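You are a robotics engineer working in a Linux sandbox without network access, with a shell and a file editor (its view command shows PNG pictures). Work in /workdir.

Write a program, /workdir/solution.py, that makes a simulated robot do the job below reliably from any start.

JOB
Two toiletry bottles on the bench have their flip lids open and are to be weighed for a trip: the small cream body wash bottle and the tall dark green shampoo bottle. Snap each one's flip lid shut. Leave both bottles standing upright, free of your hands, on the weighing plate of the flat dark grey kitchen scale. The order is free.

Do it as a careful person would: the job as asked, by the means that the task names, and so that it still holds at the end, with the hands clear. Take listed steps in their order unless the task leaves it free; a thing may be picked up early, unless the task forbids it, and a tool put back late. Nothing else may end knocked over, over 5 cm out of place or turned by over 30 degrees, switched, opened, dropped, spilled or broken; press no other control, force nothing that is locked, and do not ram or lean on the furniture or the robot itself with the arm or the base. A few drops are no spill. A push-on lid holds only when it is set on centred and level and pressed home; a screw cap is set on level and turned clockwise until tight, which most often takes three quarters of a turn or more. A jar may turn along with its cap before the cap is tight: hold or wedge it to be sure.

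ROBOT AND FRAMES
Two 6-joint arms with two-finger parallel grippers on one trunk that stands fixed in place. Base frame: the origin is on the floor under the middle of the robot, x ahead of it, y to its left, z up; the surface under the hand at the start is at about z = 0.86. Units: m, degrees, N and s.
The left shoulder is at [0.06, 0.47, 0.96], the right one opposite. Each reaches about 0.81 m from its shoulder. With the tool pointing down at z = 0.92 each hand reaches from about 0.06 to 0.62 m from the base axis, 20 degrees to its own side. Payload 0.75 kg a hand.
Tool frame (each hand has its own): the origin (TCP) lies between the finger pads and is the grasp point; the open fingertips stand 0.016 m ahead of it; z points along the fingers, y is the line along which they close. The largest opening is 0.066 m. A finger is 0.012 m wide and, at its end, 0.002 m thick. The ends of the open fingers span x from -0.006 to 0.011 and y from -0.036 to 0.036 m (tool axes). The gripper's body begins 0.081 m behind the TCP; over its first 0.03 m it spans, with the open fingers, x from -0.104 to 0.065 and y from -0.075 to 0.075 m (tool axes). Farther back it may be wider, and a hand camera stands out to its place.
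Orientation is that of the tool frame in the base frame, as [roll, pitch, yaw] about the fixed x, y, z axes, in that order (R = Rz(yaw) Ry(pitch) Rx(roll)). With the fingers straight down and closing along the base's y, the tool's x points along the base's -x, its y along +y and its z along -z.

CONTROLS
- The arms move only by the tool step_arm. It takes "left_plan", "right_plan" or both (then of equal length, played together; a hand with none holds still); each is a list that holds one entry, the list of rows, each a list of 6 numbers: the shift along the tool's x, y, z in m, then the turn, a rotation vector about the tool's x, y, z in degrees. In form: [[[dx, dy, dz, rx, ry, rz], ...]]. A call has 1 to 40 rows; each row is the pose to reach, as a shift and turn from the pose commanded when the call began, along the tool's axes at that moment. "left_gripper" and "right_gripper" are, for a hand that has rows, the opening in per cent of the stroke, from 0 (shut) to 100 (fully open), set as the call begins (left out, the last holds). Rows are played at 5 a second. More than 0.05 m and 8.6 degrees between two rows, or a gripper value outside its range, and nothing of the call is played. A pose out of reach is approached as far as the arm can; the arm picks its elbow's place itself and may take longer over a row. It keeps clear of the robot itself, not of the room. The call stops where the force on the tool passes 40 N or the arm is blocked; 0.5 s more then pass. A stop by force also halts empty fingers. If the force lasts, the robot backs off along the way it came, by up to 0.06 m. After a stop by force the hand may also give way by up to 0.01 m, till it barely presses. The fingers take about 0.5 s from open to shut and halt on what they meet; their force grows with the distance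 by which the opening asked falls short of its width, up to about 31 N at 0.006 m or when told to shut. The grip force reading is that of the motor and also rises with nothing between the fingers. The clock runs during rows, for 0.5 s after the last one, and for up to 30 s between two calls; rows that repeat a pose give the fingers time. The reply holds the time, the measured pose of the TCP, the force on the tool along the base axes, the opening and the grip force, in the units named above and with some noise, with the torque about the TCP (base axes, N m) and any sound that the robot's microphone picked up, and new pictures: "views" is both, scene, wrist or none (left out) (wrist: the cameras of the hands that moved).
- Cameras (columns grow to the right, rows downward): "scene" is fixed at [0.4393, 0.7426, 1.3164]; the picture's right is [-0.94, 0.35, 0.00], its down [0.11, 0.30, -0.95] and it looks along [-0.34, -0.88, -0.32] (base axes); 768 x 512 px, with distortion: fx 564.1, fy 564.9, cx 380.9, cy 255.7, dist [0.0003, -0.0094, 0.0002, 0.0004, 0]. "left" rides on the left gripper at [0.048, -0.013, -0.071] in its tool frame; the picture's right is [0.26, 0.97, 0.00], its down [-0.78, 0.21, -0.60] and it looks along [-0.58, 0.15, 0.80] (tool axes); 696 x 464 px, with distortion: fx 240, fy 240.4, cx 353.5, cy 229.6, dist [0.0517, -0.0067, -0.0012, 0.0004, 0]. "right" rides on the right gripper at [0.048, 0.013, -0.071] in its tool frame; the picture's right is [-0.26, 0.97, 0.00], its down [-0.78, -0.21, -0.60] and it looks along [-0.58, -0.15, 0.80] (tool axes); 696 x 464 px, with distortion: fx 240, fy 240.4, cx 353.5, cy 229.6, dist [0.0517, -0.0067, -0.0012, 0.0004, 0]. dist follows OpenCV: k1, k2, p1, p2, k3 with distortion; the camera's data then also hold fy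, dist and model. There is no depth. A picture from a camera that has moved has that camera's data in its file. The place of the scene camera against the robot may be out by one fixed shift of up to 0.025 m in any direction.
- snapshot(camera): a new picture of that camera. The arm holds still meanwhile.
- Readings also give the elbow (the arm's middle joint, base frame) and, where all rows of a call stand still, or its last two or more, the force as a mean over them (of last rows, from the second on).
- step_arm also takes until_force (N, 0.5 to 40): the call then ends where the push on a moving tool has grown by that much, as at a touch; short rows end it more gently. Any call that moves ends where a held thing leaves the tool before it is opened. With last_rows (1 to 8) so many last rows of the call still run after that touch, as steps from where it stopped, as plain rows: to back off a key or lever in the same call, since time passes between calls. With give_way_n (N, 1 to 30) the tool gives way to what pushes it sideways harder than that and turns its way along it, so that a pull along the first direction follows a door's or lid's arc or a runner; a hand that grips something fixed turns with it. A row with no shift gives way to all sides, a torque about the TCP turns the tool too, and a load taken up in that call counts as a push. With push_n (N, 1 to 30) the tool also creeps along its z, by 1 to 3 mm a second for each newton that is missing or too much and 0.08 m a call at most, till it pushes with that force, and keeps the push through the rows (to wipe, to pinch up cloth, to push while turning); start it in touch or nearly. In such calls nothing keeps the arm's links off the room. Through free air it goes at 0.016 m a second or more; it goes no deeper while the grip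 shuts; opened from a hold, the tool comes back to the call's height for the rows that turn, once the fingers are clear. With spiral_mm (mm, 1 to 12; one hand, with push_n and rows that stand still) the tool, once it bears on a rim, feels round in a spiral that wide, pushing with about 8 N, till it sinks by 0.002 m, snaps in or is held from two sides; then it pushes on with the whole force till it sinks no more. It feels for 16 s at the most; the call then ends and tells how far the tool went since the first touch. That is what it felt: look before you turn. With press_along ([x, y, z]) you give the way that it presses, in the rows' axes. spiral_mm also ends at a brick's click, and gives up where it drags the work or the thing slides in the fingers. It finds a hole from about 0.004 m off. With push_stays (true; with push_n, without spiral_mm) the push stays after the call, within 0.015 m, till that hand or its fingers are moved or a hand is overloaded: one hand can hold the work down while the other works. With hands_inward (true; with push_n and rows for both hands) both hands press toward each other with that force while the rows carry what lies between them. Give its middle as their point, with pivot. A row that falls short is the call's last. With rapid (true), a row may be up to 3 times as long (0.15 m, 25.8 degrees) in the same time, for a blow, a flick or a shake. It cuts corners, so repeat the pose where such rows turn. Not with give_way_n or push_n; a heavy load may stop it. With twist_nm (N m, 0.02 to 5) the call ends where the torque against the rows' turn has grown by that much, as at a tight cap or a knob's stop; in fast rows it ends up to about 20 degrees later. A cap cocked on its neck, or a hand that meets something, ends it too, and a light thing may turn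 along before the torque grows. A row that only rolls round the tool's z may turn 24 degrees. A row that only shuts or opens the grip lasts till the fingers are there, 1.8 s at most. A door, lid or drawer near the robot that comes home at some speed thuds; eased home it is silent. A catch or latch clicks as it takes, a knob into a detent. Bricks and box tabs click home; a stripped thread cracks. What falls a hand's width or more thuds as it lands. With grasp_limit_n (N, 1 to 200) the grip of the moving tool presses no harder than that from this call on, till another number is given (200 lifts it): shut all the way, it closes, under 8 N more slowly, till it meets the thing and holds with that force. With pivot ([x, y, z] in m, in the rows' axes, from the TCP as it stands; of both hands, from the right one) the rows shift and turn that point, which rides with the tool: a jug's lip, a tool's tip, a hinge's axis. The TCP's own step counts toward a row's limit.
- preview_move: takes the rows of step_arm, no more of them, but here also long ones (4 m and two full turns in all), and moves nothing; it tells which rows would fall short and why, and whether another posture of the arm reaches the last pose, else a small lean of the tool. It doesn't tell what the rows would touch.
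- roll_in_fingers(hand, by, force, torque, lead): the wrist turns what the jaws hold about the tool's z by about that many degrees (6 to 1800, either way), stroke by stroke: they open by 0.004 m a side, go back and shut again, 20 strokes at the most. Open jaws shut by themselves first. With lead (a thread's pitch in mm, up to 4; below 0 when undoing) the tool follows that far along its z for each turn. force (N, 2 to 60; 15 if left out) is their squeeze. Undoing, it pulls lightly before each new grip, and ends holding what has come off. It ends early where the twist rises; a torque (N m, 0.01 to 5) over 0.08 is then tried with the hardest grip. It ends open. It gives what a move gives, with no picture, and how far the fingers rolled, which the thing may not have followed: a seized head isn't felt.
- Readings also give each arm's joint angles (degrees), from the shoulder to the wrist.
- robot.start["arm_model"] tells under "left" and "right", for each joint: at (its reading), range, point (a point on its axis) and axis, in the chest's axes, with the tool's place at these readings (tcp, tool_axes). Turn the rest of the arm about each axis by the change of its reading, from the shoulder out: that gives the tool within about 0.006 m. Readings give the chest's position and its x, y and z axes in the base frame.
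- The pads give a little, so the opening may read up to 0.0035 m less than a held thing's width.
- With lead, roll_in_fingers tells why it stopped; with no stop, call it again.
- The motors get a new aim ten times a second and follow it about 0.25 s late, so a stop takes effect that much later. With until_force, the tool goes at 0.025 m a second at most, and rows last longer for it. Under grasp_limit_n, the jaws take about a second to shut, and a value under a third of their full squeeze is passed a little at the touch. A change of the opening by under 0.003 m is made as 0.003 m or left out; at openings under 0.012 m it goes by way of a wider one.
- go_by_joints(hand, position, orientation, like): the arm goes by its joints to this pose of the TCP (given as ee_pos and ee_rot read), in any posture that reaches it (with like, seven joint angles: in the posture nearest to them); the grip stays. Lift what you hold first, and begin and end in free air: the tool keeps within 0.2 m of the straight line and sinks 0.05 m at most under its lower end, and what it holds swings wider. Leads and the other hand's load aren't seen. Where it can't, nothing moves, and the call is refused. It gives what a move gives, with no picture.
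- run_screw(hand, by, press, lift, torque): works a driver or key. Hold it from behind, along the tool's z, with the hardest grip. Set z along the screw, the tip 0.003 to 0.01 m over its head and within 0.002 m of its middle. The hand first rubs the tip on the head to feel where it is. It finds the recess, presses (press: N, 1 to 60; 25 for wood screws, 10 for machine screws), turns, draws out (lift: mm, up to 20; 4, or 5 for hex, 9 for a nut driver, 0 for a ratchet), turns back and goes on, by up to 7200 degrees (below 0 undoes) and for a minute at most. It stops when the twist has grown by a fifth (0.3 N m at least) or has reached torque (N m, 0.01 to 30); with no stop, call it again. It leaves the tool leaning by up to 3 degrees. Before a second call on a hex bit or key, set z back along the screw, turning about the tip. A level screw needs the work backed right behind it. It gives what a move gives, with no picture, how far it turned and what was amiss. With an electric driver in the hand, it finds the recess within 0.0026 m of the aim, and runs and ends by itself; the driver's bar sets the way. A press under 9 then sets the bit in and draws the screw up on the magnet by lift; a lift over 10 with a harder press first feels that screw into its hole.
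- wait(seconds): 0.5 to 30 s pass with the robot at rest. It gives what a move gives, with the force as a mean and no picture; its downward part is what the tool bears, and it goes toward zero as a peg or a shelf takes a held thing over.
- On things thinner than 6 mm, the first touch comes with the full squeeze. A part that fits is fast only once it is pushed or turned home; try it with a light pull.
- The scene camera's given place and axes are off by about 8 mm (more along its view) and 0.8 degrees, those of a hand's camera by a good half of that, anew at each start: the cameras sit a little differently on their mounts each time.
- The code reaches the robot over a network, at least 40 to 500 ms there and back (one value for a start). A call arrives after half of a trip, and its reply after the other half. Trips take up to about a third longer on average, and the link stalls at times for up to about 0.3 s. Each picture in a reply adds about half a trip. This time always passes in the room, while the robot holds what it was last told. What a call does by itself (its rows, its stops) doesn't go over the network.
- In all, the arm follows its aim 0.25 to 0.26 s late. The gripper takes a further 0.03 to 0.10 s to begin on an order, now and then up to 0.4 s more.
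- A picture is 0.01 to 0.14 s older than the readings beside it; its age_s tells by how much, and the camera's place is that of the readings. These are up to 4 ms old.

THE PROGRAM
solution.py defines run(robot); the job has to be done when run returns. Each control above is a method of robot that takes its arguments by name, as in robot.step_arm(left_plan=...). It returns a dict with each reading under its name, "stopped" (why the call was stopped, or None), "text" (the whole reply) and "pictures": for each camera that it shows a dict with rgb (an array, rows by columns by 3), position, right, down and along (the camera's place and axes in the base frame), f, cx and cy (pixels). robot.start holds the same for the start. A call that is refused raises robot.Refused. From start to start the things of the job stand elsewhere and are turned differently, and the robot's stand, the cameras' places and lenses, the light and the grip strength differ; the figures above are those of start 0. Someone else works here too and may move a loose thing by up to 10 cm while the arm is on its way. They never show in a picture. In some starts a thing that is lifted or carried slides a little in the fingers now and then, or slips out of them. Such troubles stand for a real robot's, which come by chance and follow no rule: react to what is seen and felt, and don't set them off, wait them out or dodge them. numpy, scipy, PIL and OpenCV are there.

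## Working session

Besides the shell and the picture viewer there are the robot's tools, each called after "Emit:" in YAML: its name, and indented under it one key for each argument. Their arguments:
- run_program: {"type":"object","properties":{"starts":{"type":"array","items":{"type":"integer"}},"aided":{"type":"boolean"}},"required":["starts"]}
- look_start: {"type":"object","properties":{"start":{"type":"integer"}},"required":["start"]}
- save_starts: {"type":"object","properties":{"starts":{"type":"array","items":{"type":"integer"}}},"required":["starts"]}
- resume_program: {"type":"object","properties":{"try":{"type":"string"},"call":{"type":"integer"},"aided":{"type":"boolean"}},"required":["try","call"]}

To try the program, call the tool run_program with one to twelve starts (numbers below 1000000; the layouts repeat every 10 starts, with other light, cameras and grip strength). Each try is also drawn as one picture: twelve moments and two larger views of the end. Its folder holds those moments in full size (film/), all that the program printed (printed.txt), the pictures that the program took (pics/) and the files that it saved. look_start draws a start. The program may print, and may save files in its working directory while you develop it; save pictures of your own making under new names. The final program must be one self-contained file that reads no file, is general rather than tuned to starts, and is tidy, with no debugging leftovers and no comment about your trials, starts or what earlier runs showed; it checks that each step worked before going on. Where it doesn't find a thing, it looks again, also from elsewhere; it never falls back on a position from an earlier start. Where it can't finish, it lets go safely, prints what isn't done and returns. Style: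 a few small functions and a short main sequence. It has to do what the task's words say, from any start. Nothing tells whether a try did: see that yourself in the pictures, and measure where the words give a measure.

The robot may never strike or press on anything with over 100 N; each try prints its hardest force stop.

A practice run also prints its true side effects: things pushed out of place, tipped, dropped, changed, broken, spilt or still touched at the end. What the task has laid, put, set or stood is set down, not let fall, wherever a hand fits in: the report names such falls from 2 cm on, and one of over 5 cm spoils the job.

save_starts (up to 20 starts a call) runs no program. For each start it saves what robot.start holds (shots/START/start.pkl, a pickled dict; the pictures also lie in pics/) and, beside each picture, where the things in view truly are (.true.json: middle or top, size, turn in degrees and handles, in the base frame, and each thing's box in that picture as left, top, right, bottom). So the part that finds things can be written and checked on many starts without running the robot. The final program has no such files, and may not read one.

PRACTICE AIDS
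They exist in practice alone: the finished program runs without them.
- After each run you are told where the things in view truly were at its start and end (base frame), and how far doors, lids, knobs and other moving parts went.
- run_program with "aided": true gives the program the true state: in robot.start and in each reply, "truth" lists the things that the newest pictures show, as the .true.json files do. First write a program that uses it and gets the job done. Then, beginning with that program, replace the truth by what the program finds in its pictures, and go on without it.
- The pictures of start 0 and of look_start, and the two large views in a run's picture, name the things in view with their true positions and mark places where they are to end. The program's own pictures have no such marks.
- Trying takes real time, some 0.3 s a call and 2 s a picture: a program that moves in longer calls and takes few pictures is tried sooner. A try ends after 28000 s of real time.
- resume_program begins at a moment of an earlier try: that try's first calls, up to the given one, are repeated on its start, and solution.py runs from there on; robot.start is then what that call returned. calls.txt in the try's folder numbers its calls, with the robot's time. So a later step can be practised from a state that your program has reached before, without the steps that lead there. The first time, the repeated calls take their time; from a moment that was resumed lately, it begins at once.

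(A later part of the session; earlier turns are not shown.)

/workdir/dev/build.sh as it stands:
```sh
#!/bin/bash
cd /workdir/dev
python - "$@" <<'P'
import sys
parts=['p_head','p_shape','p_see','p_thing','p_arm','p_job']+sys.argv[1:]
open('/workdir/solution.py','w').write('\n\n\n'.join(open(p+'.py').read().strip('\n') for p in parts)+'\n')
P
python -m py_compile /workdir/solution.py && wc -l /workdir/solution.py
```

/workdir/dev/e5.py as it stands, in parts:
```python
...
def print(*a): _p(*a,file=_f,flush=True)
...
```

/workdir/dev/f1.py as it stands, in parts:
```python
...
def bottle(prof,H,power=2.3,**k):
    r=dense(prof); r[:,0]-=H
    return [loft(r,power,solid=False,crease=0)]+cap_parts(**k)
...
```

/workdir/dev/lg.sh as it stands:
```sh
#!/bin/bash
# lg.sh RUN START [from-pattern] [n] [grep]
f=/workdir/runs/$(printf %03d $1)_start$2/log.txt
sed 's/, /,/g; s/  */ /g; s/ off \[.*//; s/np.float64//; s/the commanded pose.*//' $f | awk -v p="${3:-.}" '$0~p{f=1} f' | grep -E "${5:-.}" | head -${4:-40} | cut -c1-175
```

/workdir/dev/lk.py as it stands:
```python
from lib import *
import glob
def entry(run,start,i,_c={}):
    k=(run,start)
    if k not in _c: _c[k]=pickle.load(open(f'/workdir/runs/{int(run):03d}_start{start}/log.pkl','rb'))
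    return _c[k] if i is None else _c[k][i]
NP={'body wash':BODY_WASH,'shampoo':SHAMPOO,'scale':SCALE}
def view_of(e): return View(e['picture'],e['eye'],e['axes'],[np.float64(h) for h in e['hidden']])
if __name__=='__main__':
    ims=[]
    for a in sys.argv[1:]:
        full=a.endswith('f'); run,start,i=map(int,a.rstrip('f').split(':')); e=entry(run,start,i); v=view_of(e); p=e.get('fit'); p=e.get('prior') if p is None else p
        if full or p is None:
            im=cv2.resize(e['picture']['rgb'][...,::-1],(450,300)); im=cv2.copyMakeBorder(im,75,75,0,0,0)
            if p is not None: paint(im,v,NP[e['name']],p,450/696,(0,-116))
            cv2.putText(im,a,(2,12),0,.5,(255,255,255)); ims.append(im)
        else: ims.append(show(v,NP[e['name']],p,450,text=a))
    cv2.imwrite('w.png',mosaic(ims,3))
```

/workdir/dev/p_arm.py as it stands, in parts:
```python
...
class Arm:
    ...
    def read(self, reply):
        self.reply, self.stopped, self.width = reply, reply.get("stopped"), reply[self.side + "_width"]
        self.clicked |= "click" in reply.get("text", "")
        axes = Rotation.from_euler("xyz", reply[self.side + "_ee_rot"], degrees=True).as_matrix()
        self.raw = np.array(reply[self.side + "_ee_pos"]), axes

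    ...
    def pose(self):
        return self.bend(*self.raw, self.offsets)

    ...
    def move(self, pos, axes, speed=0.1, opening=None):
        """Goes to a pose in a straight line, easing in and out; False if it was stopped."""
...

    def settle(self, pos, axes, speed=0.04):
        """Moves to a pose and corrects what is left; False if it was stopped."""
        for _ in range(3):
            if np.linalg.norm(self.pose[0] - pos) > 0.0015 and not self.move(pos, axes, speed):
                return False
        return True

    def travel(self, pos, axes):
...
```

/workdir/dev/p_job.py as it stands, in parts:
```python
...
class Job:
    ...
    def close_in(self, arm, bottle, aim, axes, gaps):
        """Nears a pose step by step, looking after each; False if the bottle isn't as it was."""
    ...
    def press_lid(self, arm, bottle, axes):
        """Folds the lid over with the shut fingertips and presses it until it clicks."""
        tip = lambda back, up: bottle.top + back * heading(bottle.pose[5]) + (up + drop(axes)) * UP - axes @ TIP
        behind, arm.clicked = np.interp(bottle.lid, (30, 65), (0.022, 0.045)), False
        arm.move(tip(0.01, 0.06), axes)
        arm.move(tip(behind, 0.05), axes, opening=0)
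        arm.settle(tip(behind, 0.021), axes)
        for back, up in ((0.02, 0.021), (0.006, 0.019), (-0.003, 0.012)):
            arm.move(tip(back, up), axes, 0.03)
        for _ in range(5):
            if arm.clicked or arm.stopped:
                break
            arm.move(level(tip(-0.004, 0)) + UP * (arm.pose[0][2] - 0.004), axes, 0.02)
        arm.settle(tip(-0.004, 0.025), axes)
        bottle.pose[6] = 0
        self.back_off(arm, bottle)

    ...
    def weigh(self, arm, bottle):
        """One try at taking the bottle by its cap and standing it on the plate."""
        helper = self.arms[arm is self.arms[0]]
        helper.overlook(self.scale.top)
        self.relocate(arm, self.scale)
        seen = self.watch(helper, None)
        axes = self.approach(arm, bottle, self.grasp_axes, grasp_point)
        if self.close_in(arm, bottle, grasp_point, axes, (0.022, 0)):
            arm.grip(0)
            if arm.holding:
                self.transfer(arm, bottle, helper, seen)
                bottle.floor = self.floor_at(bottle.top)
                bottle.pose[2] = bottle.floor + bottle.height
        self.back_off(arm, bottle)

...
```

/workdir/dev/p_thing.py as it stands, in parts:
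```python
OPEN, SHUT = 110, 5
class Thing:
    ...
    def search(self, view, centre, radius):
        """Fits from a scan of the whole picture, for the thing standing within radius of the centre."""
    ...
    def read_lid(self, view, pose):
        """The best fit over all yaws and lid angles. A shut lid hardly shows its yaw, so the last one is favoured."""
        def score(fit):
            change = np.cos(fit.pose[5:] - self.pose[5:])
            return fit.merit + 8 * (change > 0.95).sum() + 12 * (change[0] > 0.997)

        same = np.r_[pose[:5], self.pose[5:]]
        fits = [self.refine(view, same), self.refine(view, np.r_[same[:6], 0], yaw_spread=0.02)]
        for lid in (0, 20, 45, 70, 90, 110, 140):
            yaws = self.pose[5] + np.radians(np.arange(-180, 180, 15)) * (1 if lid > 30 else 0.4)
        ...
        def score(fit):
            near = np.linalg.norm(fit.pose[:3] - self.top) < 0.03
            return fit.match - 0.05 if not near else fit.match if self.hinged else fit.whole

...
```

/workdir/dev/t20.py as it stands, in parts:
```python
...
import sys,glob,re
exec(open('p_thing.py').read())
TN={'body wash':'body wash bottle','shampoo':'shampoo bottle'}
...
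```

View /workdir/dev/w.png

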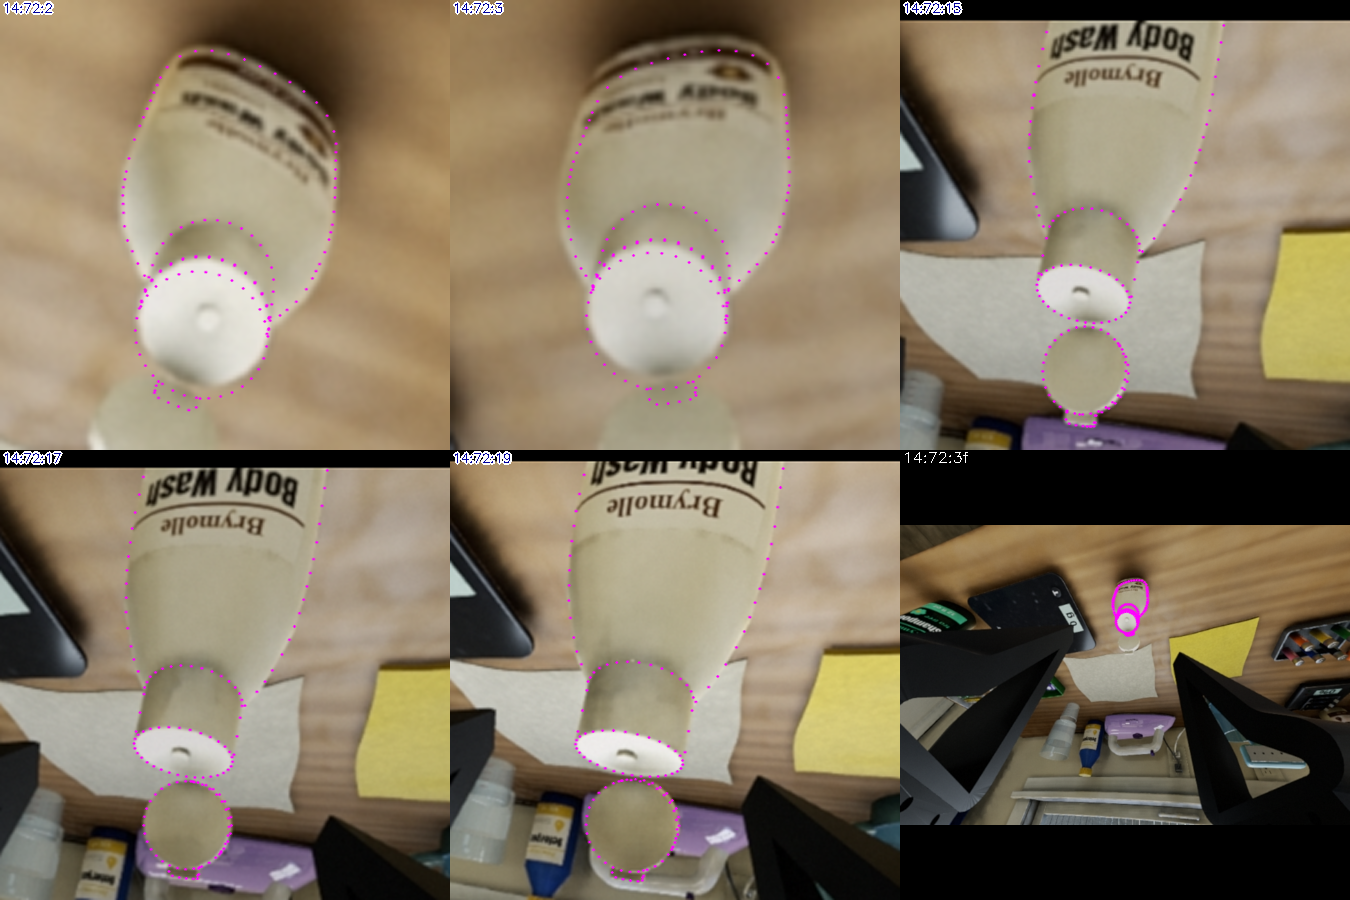

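```bash
cd /workdir/dev && for rs in "10 31" "11 46" "12 59" "14 72"; do ./lg.sh $rs . 1000 | grep -A2 -B3 'row \([3-9]\|1[0-9]\).*left the tool' | grep -v WATCH | cut -c1-170; echo; done; ./lg.sh 14 76 . 1000 | grep -B4 -A7 'row 6'; ./lg.sh 14 57 'weigh sham' 1000 | awk '/approach/{f=1} f' | head -16
```

```text
 grip 0 0.0302 21.6 T [0.339,0.398] [0.86,0.987] tilt 0 yaw 340 lid -0.0
 > transfer body wash
 LOOK 25 r scale 0.5 [0.4004,0.1491,0.8719] tilt [0.2,0.7] yaw 90 lid 110.0 | T [0.4,0.14] yaw 90
 !! left 124.4 stopped in row 8 (left hand): the held thing left the tool; 
 mv l 124.4 [0.331,0.407,1.021] err [1.8,0.6,0.8] 0.6 w 0.0 F [-1.0,-3.0,-3.0] T [0.338,0.396] [0.86,0.987] tilt 0 yaw 339 lid -0.0
 > back_off body wash

 LOOK 48 r shampoo 0.36 [0.5964,-0.2884,1.0571] tilt [0.4,-0.0] yaw 59 lid 1.3 | T [0.596,-0.296] [0.86,1.057] tilt 0 yaw 56 lid 0.0
 grip 0 0.0304 33.3 T [0.597,-0.297] [0.86,1.057] tilt 0 yaw 56 lid -0.0
 > transfer shampoo
 !! right 254.3 stopped in row 7 (right hand): the held thing left the tool; 
 mv r 254.3 [0.592,-0.291,1.094] err [-0.2,-1.3,-0.4] 0.3 w 0.0 F [-2.0,0.0,-0.0] T [0.59,-0.3] [0.86,1.057] tilt 0 yaw 57 lid -0.0
 > back_off shampoo

 HAND 28 [0.5167,0.27,1.0208] tilt [-0.9,0.8] yaw 213 lid 0.9 rel [4.7,0.4,-2.2] | T [0.516,0.269] [0.893,1.021] tilt 1 yaw 210 lid -0.0
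 search 29 scale ((0.35),'[0.5097,0.0346,0.892] tilt [-2.0,-1.2] yaw 81 lid 110.0')
 !! left 176.2 stopped in row 9 (left hand): the held thing left the tool; 
 mv l 176.2 [0.528,0.105,1.026] err [-11.5,127.8,-0.4] 26.5 w 0.0 F [-0.0,1.0,-1.0] T [0.519,0.252] [0.86,0.987] tilt 0 yaw 205 lid -0.0
 > back_off body wash

 mv l 110.4 [0.366,0.307,1.027] err [0.2,-0.6,-0.9] 0.6 w 0.0304 F [2.0,-3.0,-11.0] T [0.38,0.313] [0.895,1.023] tilt 1 yaw 352 lid 110.0
 HAND 21 [0.371,0.3045,1.0235] tilt [-0.8,-0.2] yaw 350 lid 113.5 rel [4.3,-2.0,-2.3] | T [0.38,0.313] [0.895,1.023] tilt 1 yaw 352 lid 110.0
 !! left 114.4 stopped in row 11 (left hand): the held thing left the tool; 
 mv l 114.4 [0.416,0.091,1.026] err [-43.0,178.3,1.2] 15.1 w 0.0 F [1.0,-3.0,3.0] T [0.372,0.282] [0.858,0.998] tilt 14 yaw 341 lid 110.7
 > back_off body wash

 mv r 323.6 [0.572,-0.001,1.098] err [0.6,-0.7,2.0] 0.3 w 0.0302 F [-19.0,-20.0,-12.0] T [0.577,-0.004] [0.9,1.1] tilt 2 yaw 64 lid 0.0
 HAND 55 [0.5764,0.0027,1.0979] tilt [-0.0,-0.3] yaw 60 lid 0.6 rel [4.3,3.2,-3.6] | T [0.577,-0.004] [0.9,1.1] tilt 2 yaw 64 lid 0.0
 search 56 scale ((0.21),'[0.5377,0.0518,0.8927] tilt [2.7,-4.3] yaw 271 lid 110.0')
 WATCH 56 [0.5376,0.0518,0.8927] tilt [2.7,-4.3] yaw 271 lid 110.0 | T [0.55,0.04] yaw 90
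 !! right 326.4 stopped in row 6 (right hand): the force on the tool passed its limit at 40 N (the readings are from after the stop); 
 mv r 326.4 [0.572,-0.002,1.089] err [-0.1,-0.6,-6.5] 1.5 w 0.0302 F [-15.0,-15.0,-10.0] T [0.574,-0.006] [0.882,1.082] tilt 3 yaw 64 lid 0.0
 !! right 327.7 stopped in row 3 (right hand): the force on the tool passed its limit at 40 N (the readings are from after the stop); 
 mv r 327.7 [0.572,-0.002,1.089] err [-1.8,-2.2,-9.6] 2.1 w 0.0302 F [-16.0,-16.0,-11.0] T [0.572,-0.008] [0.879,1.079] tilt 4 yaw 64 lid 0.0
 mv r 329.6 [0.572,-0.002,1.089] err [-0.8,0.4,-2.5] 0.3 w 0.0302 F [10.0,9.0,-4.0] T [0.575,-0.004] [0.887,1.086] tilt 2 yaw 64 lid 0.0
 mv r 330.9 [0.572,-0.002,1.082] err [-1.1,0.0,0.3] 0.0 w 0.0302 F [28.0,26.0,5.0] T [0.575,-0.004] [0.883,1.082] tilt 2 yaw 64 lid 0.0
 mv r 332.4 [0.572,-0.002,1.076] err [0.7,-0.8,1.2] 0.3 w 0.0302 F [16.0,16.0,4.0] T [0.576,-0.004] [0.878,1.077] tilt 2 yaw 63 lid 0.0
 > back_off shampoo
 > approach shampoo
 axes swing,pitch,roll [22.0,45.0,0.0] lean 0.0 hinge rel 22 strain 0.0
 mv r 250.6 [0.447,-0.125,1.133] err [-3.2,-3.3,-1.3] 0.7 w 0.066 F [-1.0,-0.0,5.0] 
 LOOK 44 r shampoo 0.44 [0.4715,-0.06,1.0547] tilt [0.6,-0.6] yaw 90 lid 3.0 | T [0.473,-0.061] [0.86,1.057] tilt 0 yaw 88 lid 0.0
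 mv r 254.1 [0.456,-0.097,1.094] err [-1.9,-0.5,2.9] 0.2 w 0.066 F [2.0,1.0,6.0] T [0.473,-0.061] [0.86,1.057] tilt 0 yaw 88 lid 0.0
 mv r 255.1 [0.456,-0.097,1.094] err [-0.9,0.7,-1.2] 0.3 w 0.066 F [-1.0,-2.0,4.0] T [0.473,-0.061] [0.86,1.057] tilt 0 yaw 88 lid 0.0
 mv r 256.1 [0.456,-0.097,1.094] err [0.1,1.0,-0.8] 0.3 w 0.066 F [7.0,5.0,2.0] T [0.473,-0.061] [0.86,1.057] tilt 0 yaw 88 lid 0.0
 LOOK 45 r shampoo 0.45 [0.4713,-0.0609,1.0563] tilt [0.4,-0.4] yaw 92 lid 1.0 | T [0.473,-0.061] [0.86,1.057] tilt 0 yaw 88 lid 0.0
 mv r 258.1 [0.455,-0.098,1.095] err [-0.2,-0.8,2.5] 0.5 w 0.066 F [14.0,12.0,3.0] T [0.473,-0.061] [0.86,1.057] tilt 0 yaw 88 lid 0.0
 mv r 259.1 [0.455,-0.098,1.095] err [-0.2,-1.7,2.1] 0.4 w 0.066 F [-12.0,-8.0,-6.0] T [0.473,-0.061] [0.86,1.057] tilt 0 yaw 88 lid 0.0
 mv r 260.1 [0.455,-0.098,1.095] err [-0.8,0.8,-1.1] 0.2 w 0.066 F [-14.0,-10.0,-8.0] T [0.473,-0.061] [0.86,1.057] tilt 0 yaw 88 lid 0.0
 LOOK 46 r shampoo 0.47 [0.4709,-0.0604,1.0561] tilt [0.4,-0.4] yaw 92 lid 1.2 | T [0.473,-0.061] [0.86,1.057] tilt 0 yaw 88 lid 0.0
 mv r 262.9 [0.463,-0.08,1.075] err [-3.0,-0.6,0.3] 0.6 w 0.066 F [-14.0,-12.0,-6.0] T [0.473,-0.061] [0.86,1.057] tilt 0 yaw 88 lid 0.0
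 mv r 263.9 [0.463,-0.08,1.075] err [-0.6,-0.1,0.3] 0.1 w 0.066 F [-15.0,-12.0,-6.0] T [0.473,-0.061] [0.86,1.057] tilt 0 yaw 88 lid 0.0
 LOOK 47 r shampoo 0.46 [0.4715,-0.0606,1.0563] tilt [0.6,-0.2] yaw 92 lid 0.6 | T [0.473,-0.061] [0.86,1.057] tilt 0 yaw 88 lid 0.0
 mv r 266.5 [0.469,-0.065,1.06] err [-0.9,-0.7,2.0] 0.2 w 0.066 F [-14.0,-12.0,-5.0] T [0.473,-0.061] [0.86,1.057] tilt 0 yaw 88 lid 0.0
```

```bash
cd /workdir/dev && ./lg.sh 14 57 'weigh sham' 1000 | awk '/approach/{f=1} f' | sed -n 17,24p; ./lg.sh 14 79 'discover sham' 14 'LOOK|search|>' ; python lk.py 14:57:48 14:79:8f 14:76:56f
```

```text
 mv r 267.6 [0.469,-0.065,1.06] err [0.2,1.2,3.7] 0.7 w 0.066 F [2.0,2.0,5.0] T [0.473,-0.061] [0.86,1.057] tilt 0 yaw 88 lid 0.0
 mv r 268.6 [0.469,-0.065,1.06] err [-0.3,-1.5,-5.8] 0.8 w 0.066 F [-9.0,-7.0,-2.0] T [0.473,-0.061] [0.86,1.057] tilt 0 yaw 88 lid 0.0
 LOOK 48 r shampoo 0.46 [0.4712,-0.061,1.0568] tilt [0.8,-0.3] yaw 90 lid 0.3 | T [0.473,-0.061] [0.86,1.057] tilt 0 yaw 88 lid 0.0
 grip 0 0.042 19.9 T [0.475,-0.06] [0.86,1.057] tilt 0 yaw 86 lid 0.0
 > back_off shampoo
 grip 0.066 0.066 0.0 T [0.475,-0.06] [0.86,1.057] tilt 0 yaw 86 lid 0.0
 mv r 275.9 [0.455,-0.103,1.099] err [0.3,-0.9,0.5] 0.4 w 0.066 F [15.0,12.0,4.0] T [0.475,-0.06] [0.86,1.057] tilt 0 yaw 86 lid 0.0
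 LOOK 49 r shampoo 0.45 [0.4729,-0.0597,1.0562] tilt [0.3,-0.3] yaw 90 lid 1.4 | T [0.475,-0.06] [0.86,1.057] tilt 0 yaw 86 lid 0.0
> discover shampoo
 search 11 shampoo ((0.19),'[0.2731,-0.0768,1.0593] tilt [1.6,-1.2] yaw 23 lid 99.5')
 search 12 shampoo ((0.38),'[0.5335,-0.2392,1.0525] tilt [-2.7,-0.0] yaw 268 lid 109.9')
 > inspect shampoo
 LOOK 13 r shampoo 0.43 [0.5099,-0.2059,1.0567] tilt [-0.1,-0.1] yaw 269 lid 104.2 | T [0.512,-0.202] [0.86,1.057] tilt 0 yaw 270 lid 110.0
 LOOK 14 r shampoo 0.43 [0.5236,-0.2026,1.0596] tilt [-1.1,0.8] yaw 267 lid 110.9 | T [0.512,-0.202] [0.86,1.057] tilt 0 yaw 270 lid 110.0
> discover scale
 search 15 scale ((0.39),'[0.4895,0.0953,0.8959] tilt [4.3,-0.1] yaw 89 lid 110.0')
 search 16 scale ((0.23),'[0.5985,-0.1611,0.9529] tilt [5.7,-1.2] yaw 5 lid 110.0')
 > inspect scale
 LOOK 17 l scale 0.55 [0.5059,0.091,0.8787] tilt [-0.5,0.3] yaw 90 lid 110.0 | T [0.5,0.09] yaw 90
 LOOK 18 l scale 0.61 [0.504,0.0912,0.8756] tilt [-0.5,-0.4] yaw 89 lid 110.0 | T [0.5,0.09] yaw 90
> finish body wash
 > shut_lid body wash
```

View /workdir/dev/w.png

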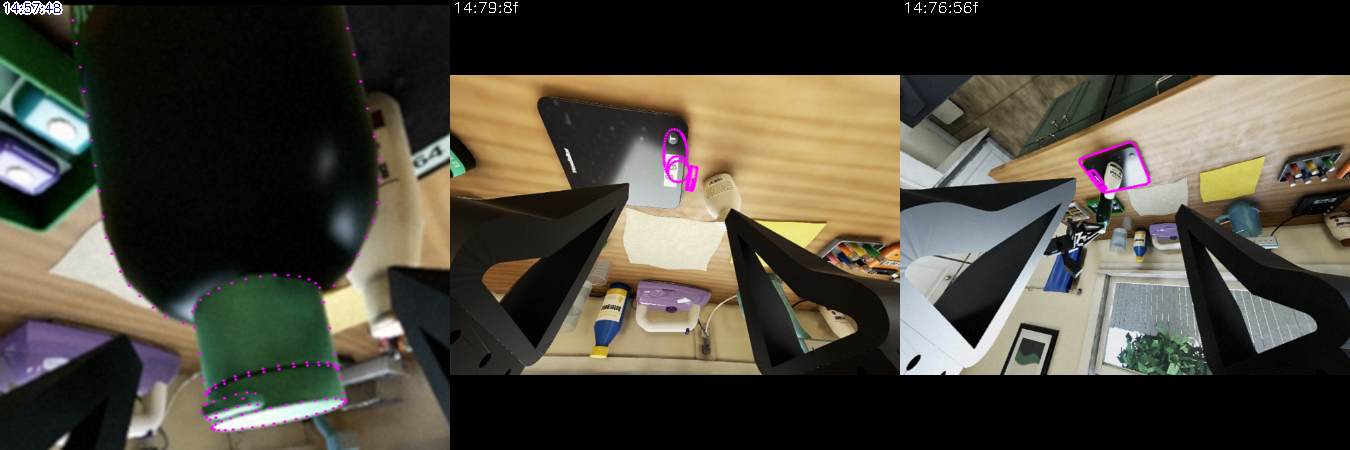

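```bash
cd /workdir/dev && cat > settle_stats.py <<'E'
import sys,glob,re,numpy as np
for n in sys.argv[1:]:
    E=[];N=[]
    for d in glob.glob(f'/workdir/runs/{int(n):03d}_*'):
        L=[l.strip() for l in open(d+'/log.txt')]
        for i,l in enumerate(L):
            if l.startswith('grip 0 ') and L[i-2].startswith('mv'):
                E.append(eval(re.search(r'err (\[.*?\])',L[i-2]).group(1)))
    E=np.array(E); print(n,len(E),'norm',np.sort(np.linalg.norm(E,axis=1)).round(1).tolist())
E
python settle_stats.py 12 14; python - <<'E'
def sub(f,a,b):
    s=open(f).read(); assert s.count(a)==1,(f,a,s.count(a))
    open(f,'w').write(s.replace(a,b))
sub('p_arm.py','''    def settle(self, pos, axes, speed=0.04):
        """Moves to a pose and corrects what is left; False if it was stopped."""
        for _ in range(3):
            if np.linalg.norm(self.pose[0] - pos) > 0.0015 and not self.move(pos, axes, speed):
                return False
        return True
''','''    def settle(self, pos, axes):
        """Moves to a pose. Corrections come from behind, so that friction acts alike; False if it was stopped."""
        for tolerance in (0.0015, 0.0015, 0.002, 0.0025, 0.003):
            error = np.linalg.norm(self.pose[0] - pos)
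            if error < tolerance:
                break
            way = [pos] if error > 0.01 else [pos - 0.008 * axes[:, 2], pos]
            if not all(self.move(point, axes, 0.04) for point in way):
                return False
        return True
''')
sub('p_job.py','arm.settle(tip(-0.004, 0.025), axes)','arm.move(tip(-0.004, 0.025), axes, 0.04)')
sub('p_job.py','''        if self.close_in(arm, bottle, grasp_point, axes, (0.022, 0)):''','''        if bottle.lid < SHUT and self.close_in(arm, bottle, grasp_point, axes, (0.022, 0)):''')
sub('p_thing.py','''        def score(fit):
            near = np.linalg.norm(fit.pose[:3] - self.top) < 0.03
            return fit.match - 0.05 if not near else fit.match if self.hinged else fit.whole
''','''        def score(fit):
            standing = abs(fit.pose[2] - self.floor - self.height) < 0.045 and np.hypot(*fit.pose[3:5]) < 0.2
            if not standing or not self.hinged and np.cos(fit.pose[5] - self.pose[5]) < 0.5:
                return 0
            near = np.linalg.norm(fit.pose[:3] - self.top) < 0.03
            return fit.match - 0.05 if not near else fit.match if self.hinged else fit.whole
''')
E
./build.sh p_log
```

```text
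12 27 norm [0.2, 0.4, 0.6, 0.6, 0.6, 0.8, 0.8, 0.8, 0.8, 0.9, 0.9, 0.9, 0.9, 1.0, 1.0, 1.0, 1.1, 1.3, 1.4, 1.4, 1.4, 1.5, 1.7, 1.8, 2.0, 2.1, 3.1]
14 24 norm [0.6, 0.7, 0.7, 0.8, 0.8, 0.8, 0.8, 0.8, 0.8, 0.9, 0.9, 0.9, 1.0, 1.0, 1.1, 1.2, 1.3, 1.3, 1.3, 1.4, 1.4, 1.6, 1.8, 6.0]
933 /workdir/solution.py
```

```bash
cd /workdir/dev && ./build.sh && cp p_*.py bak1/
```

```text
874 /workdir/solution.py
```

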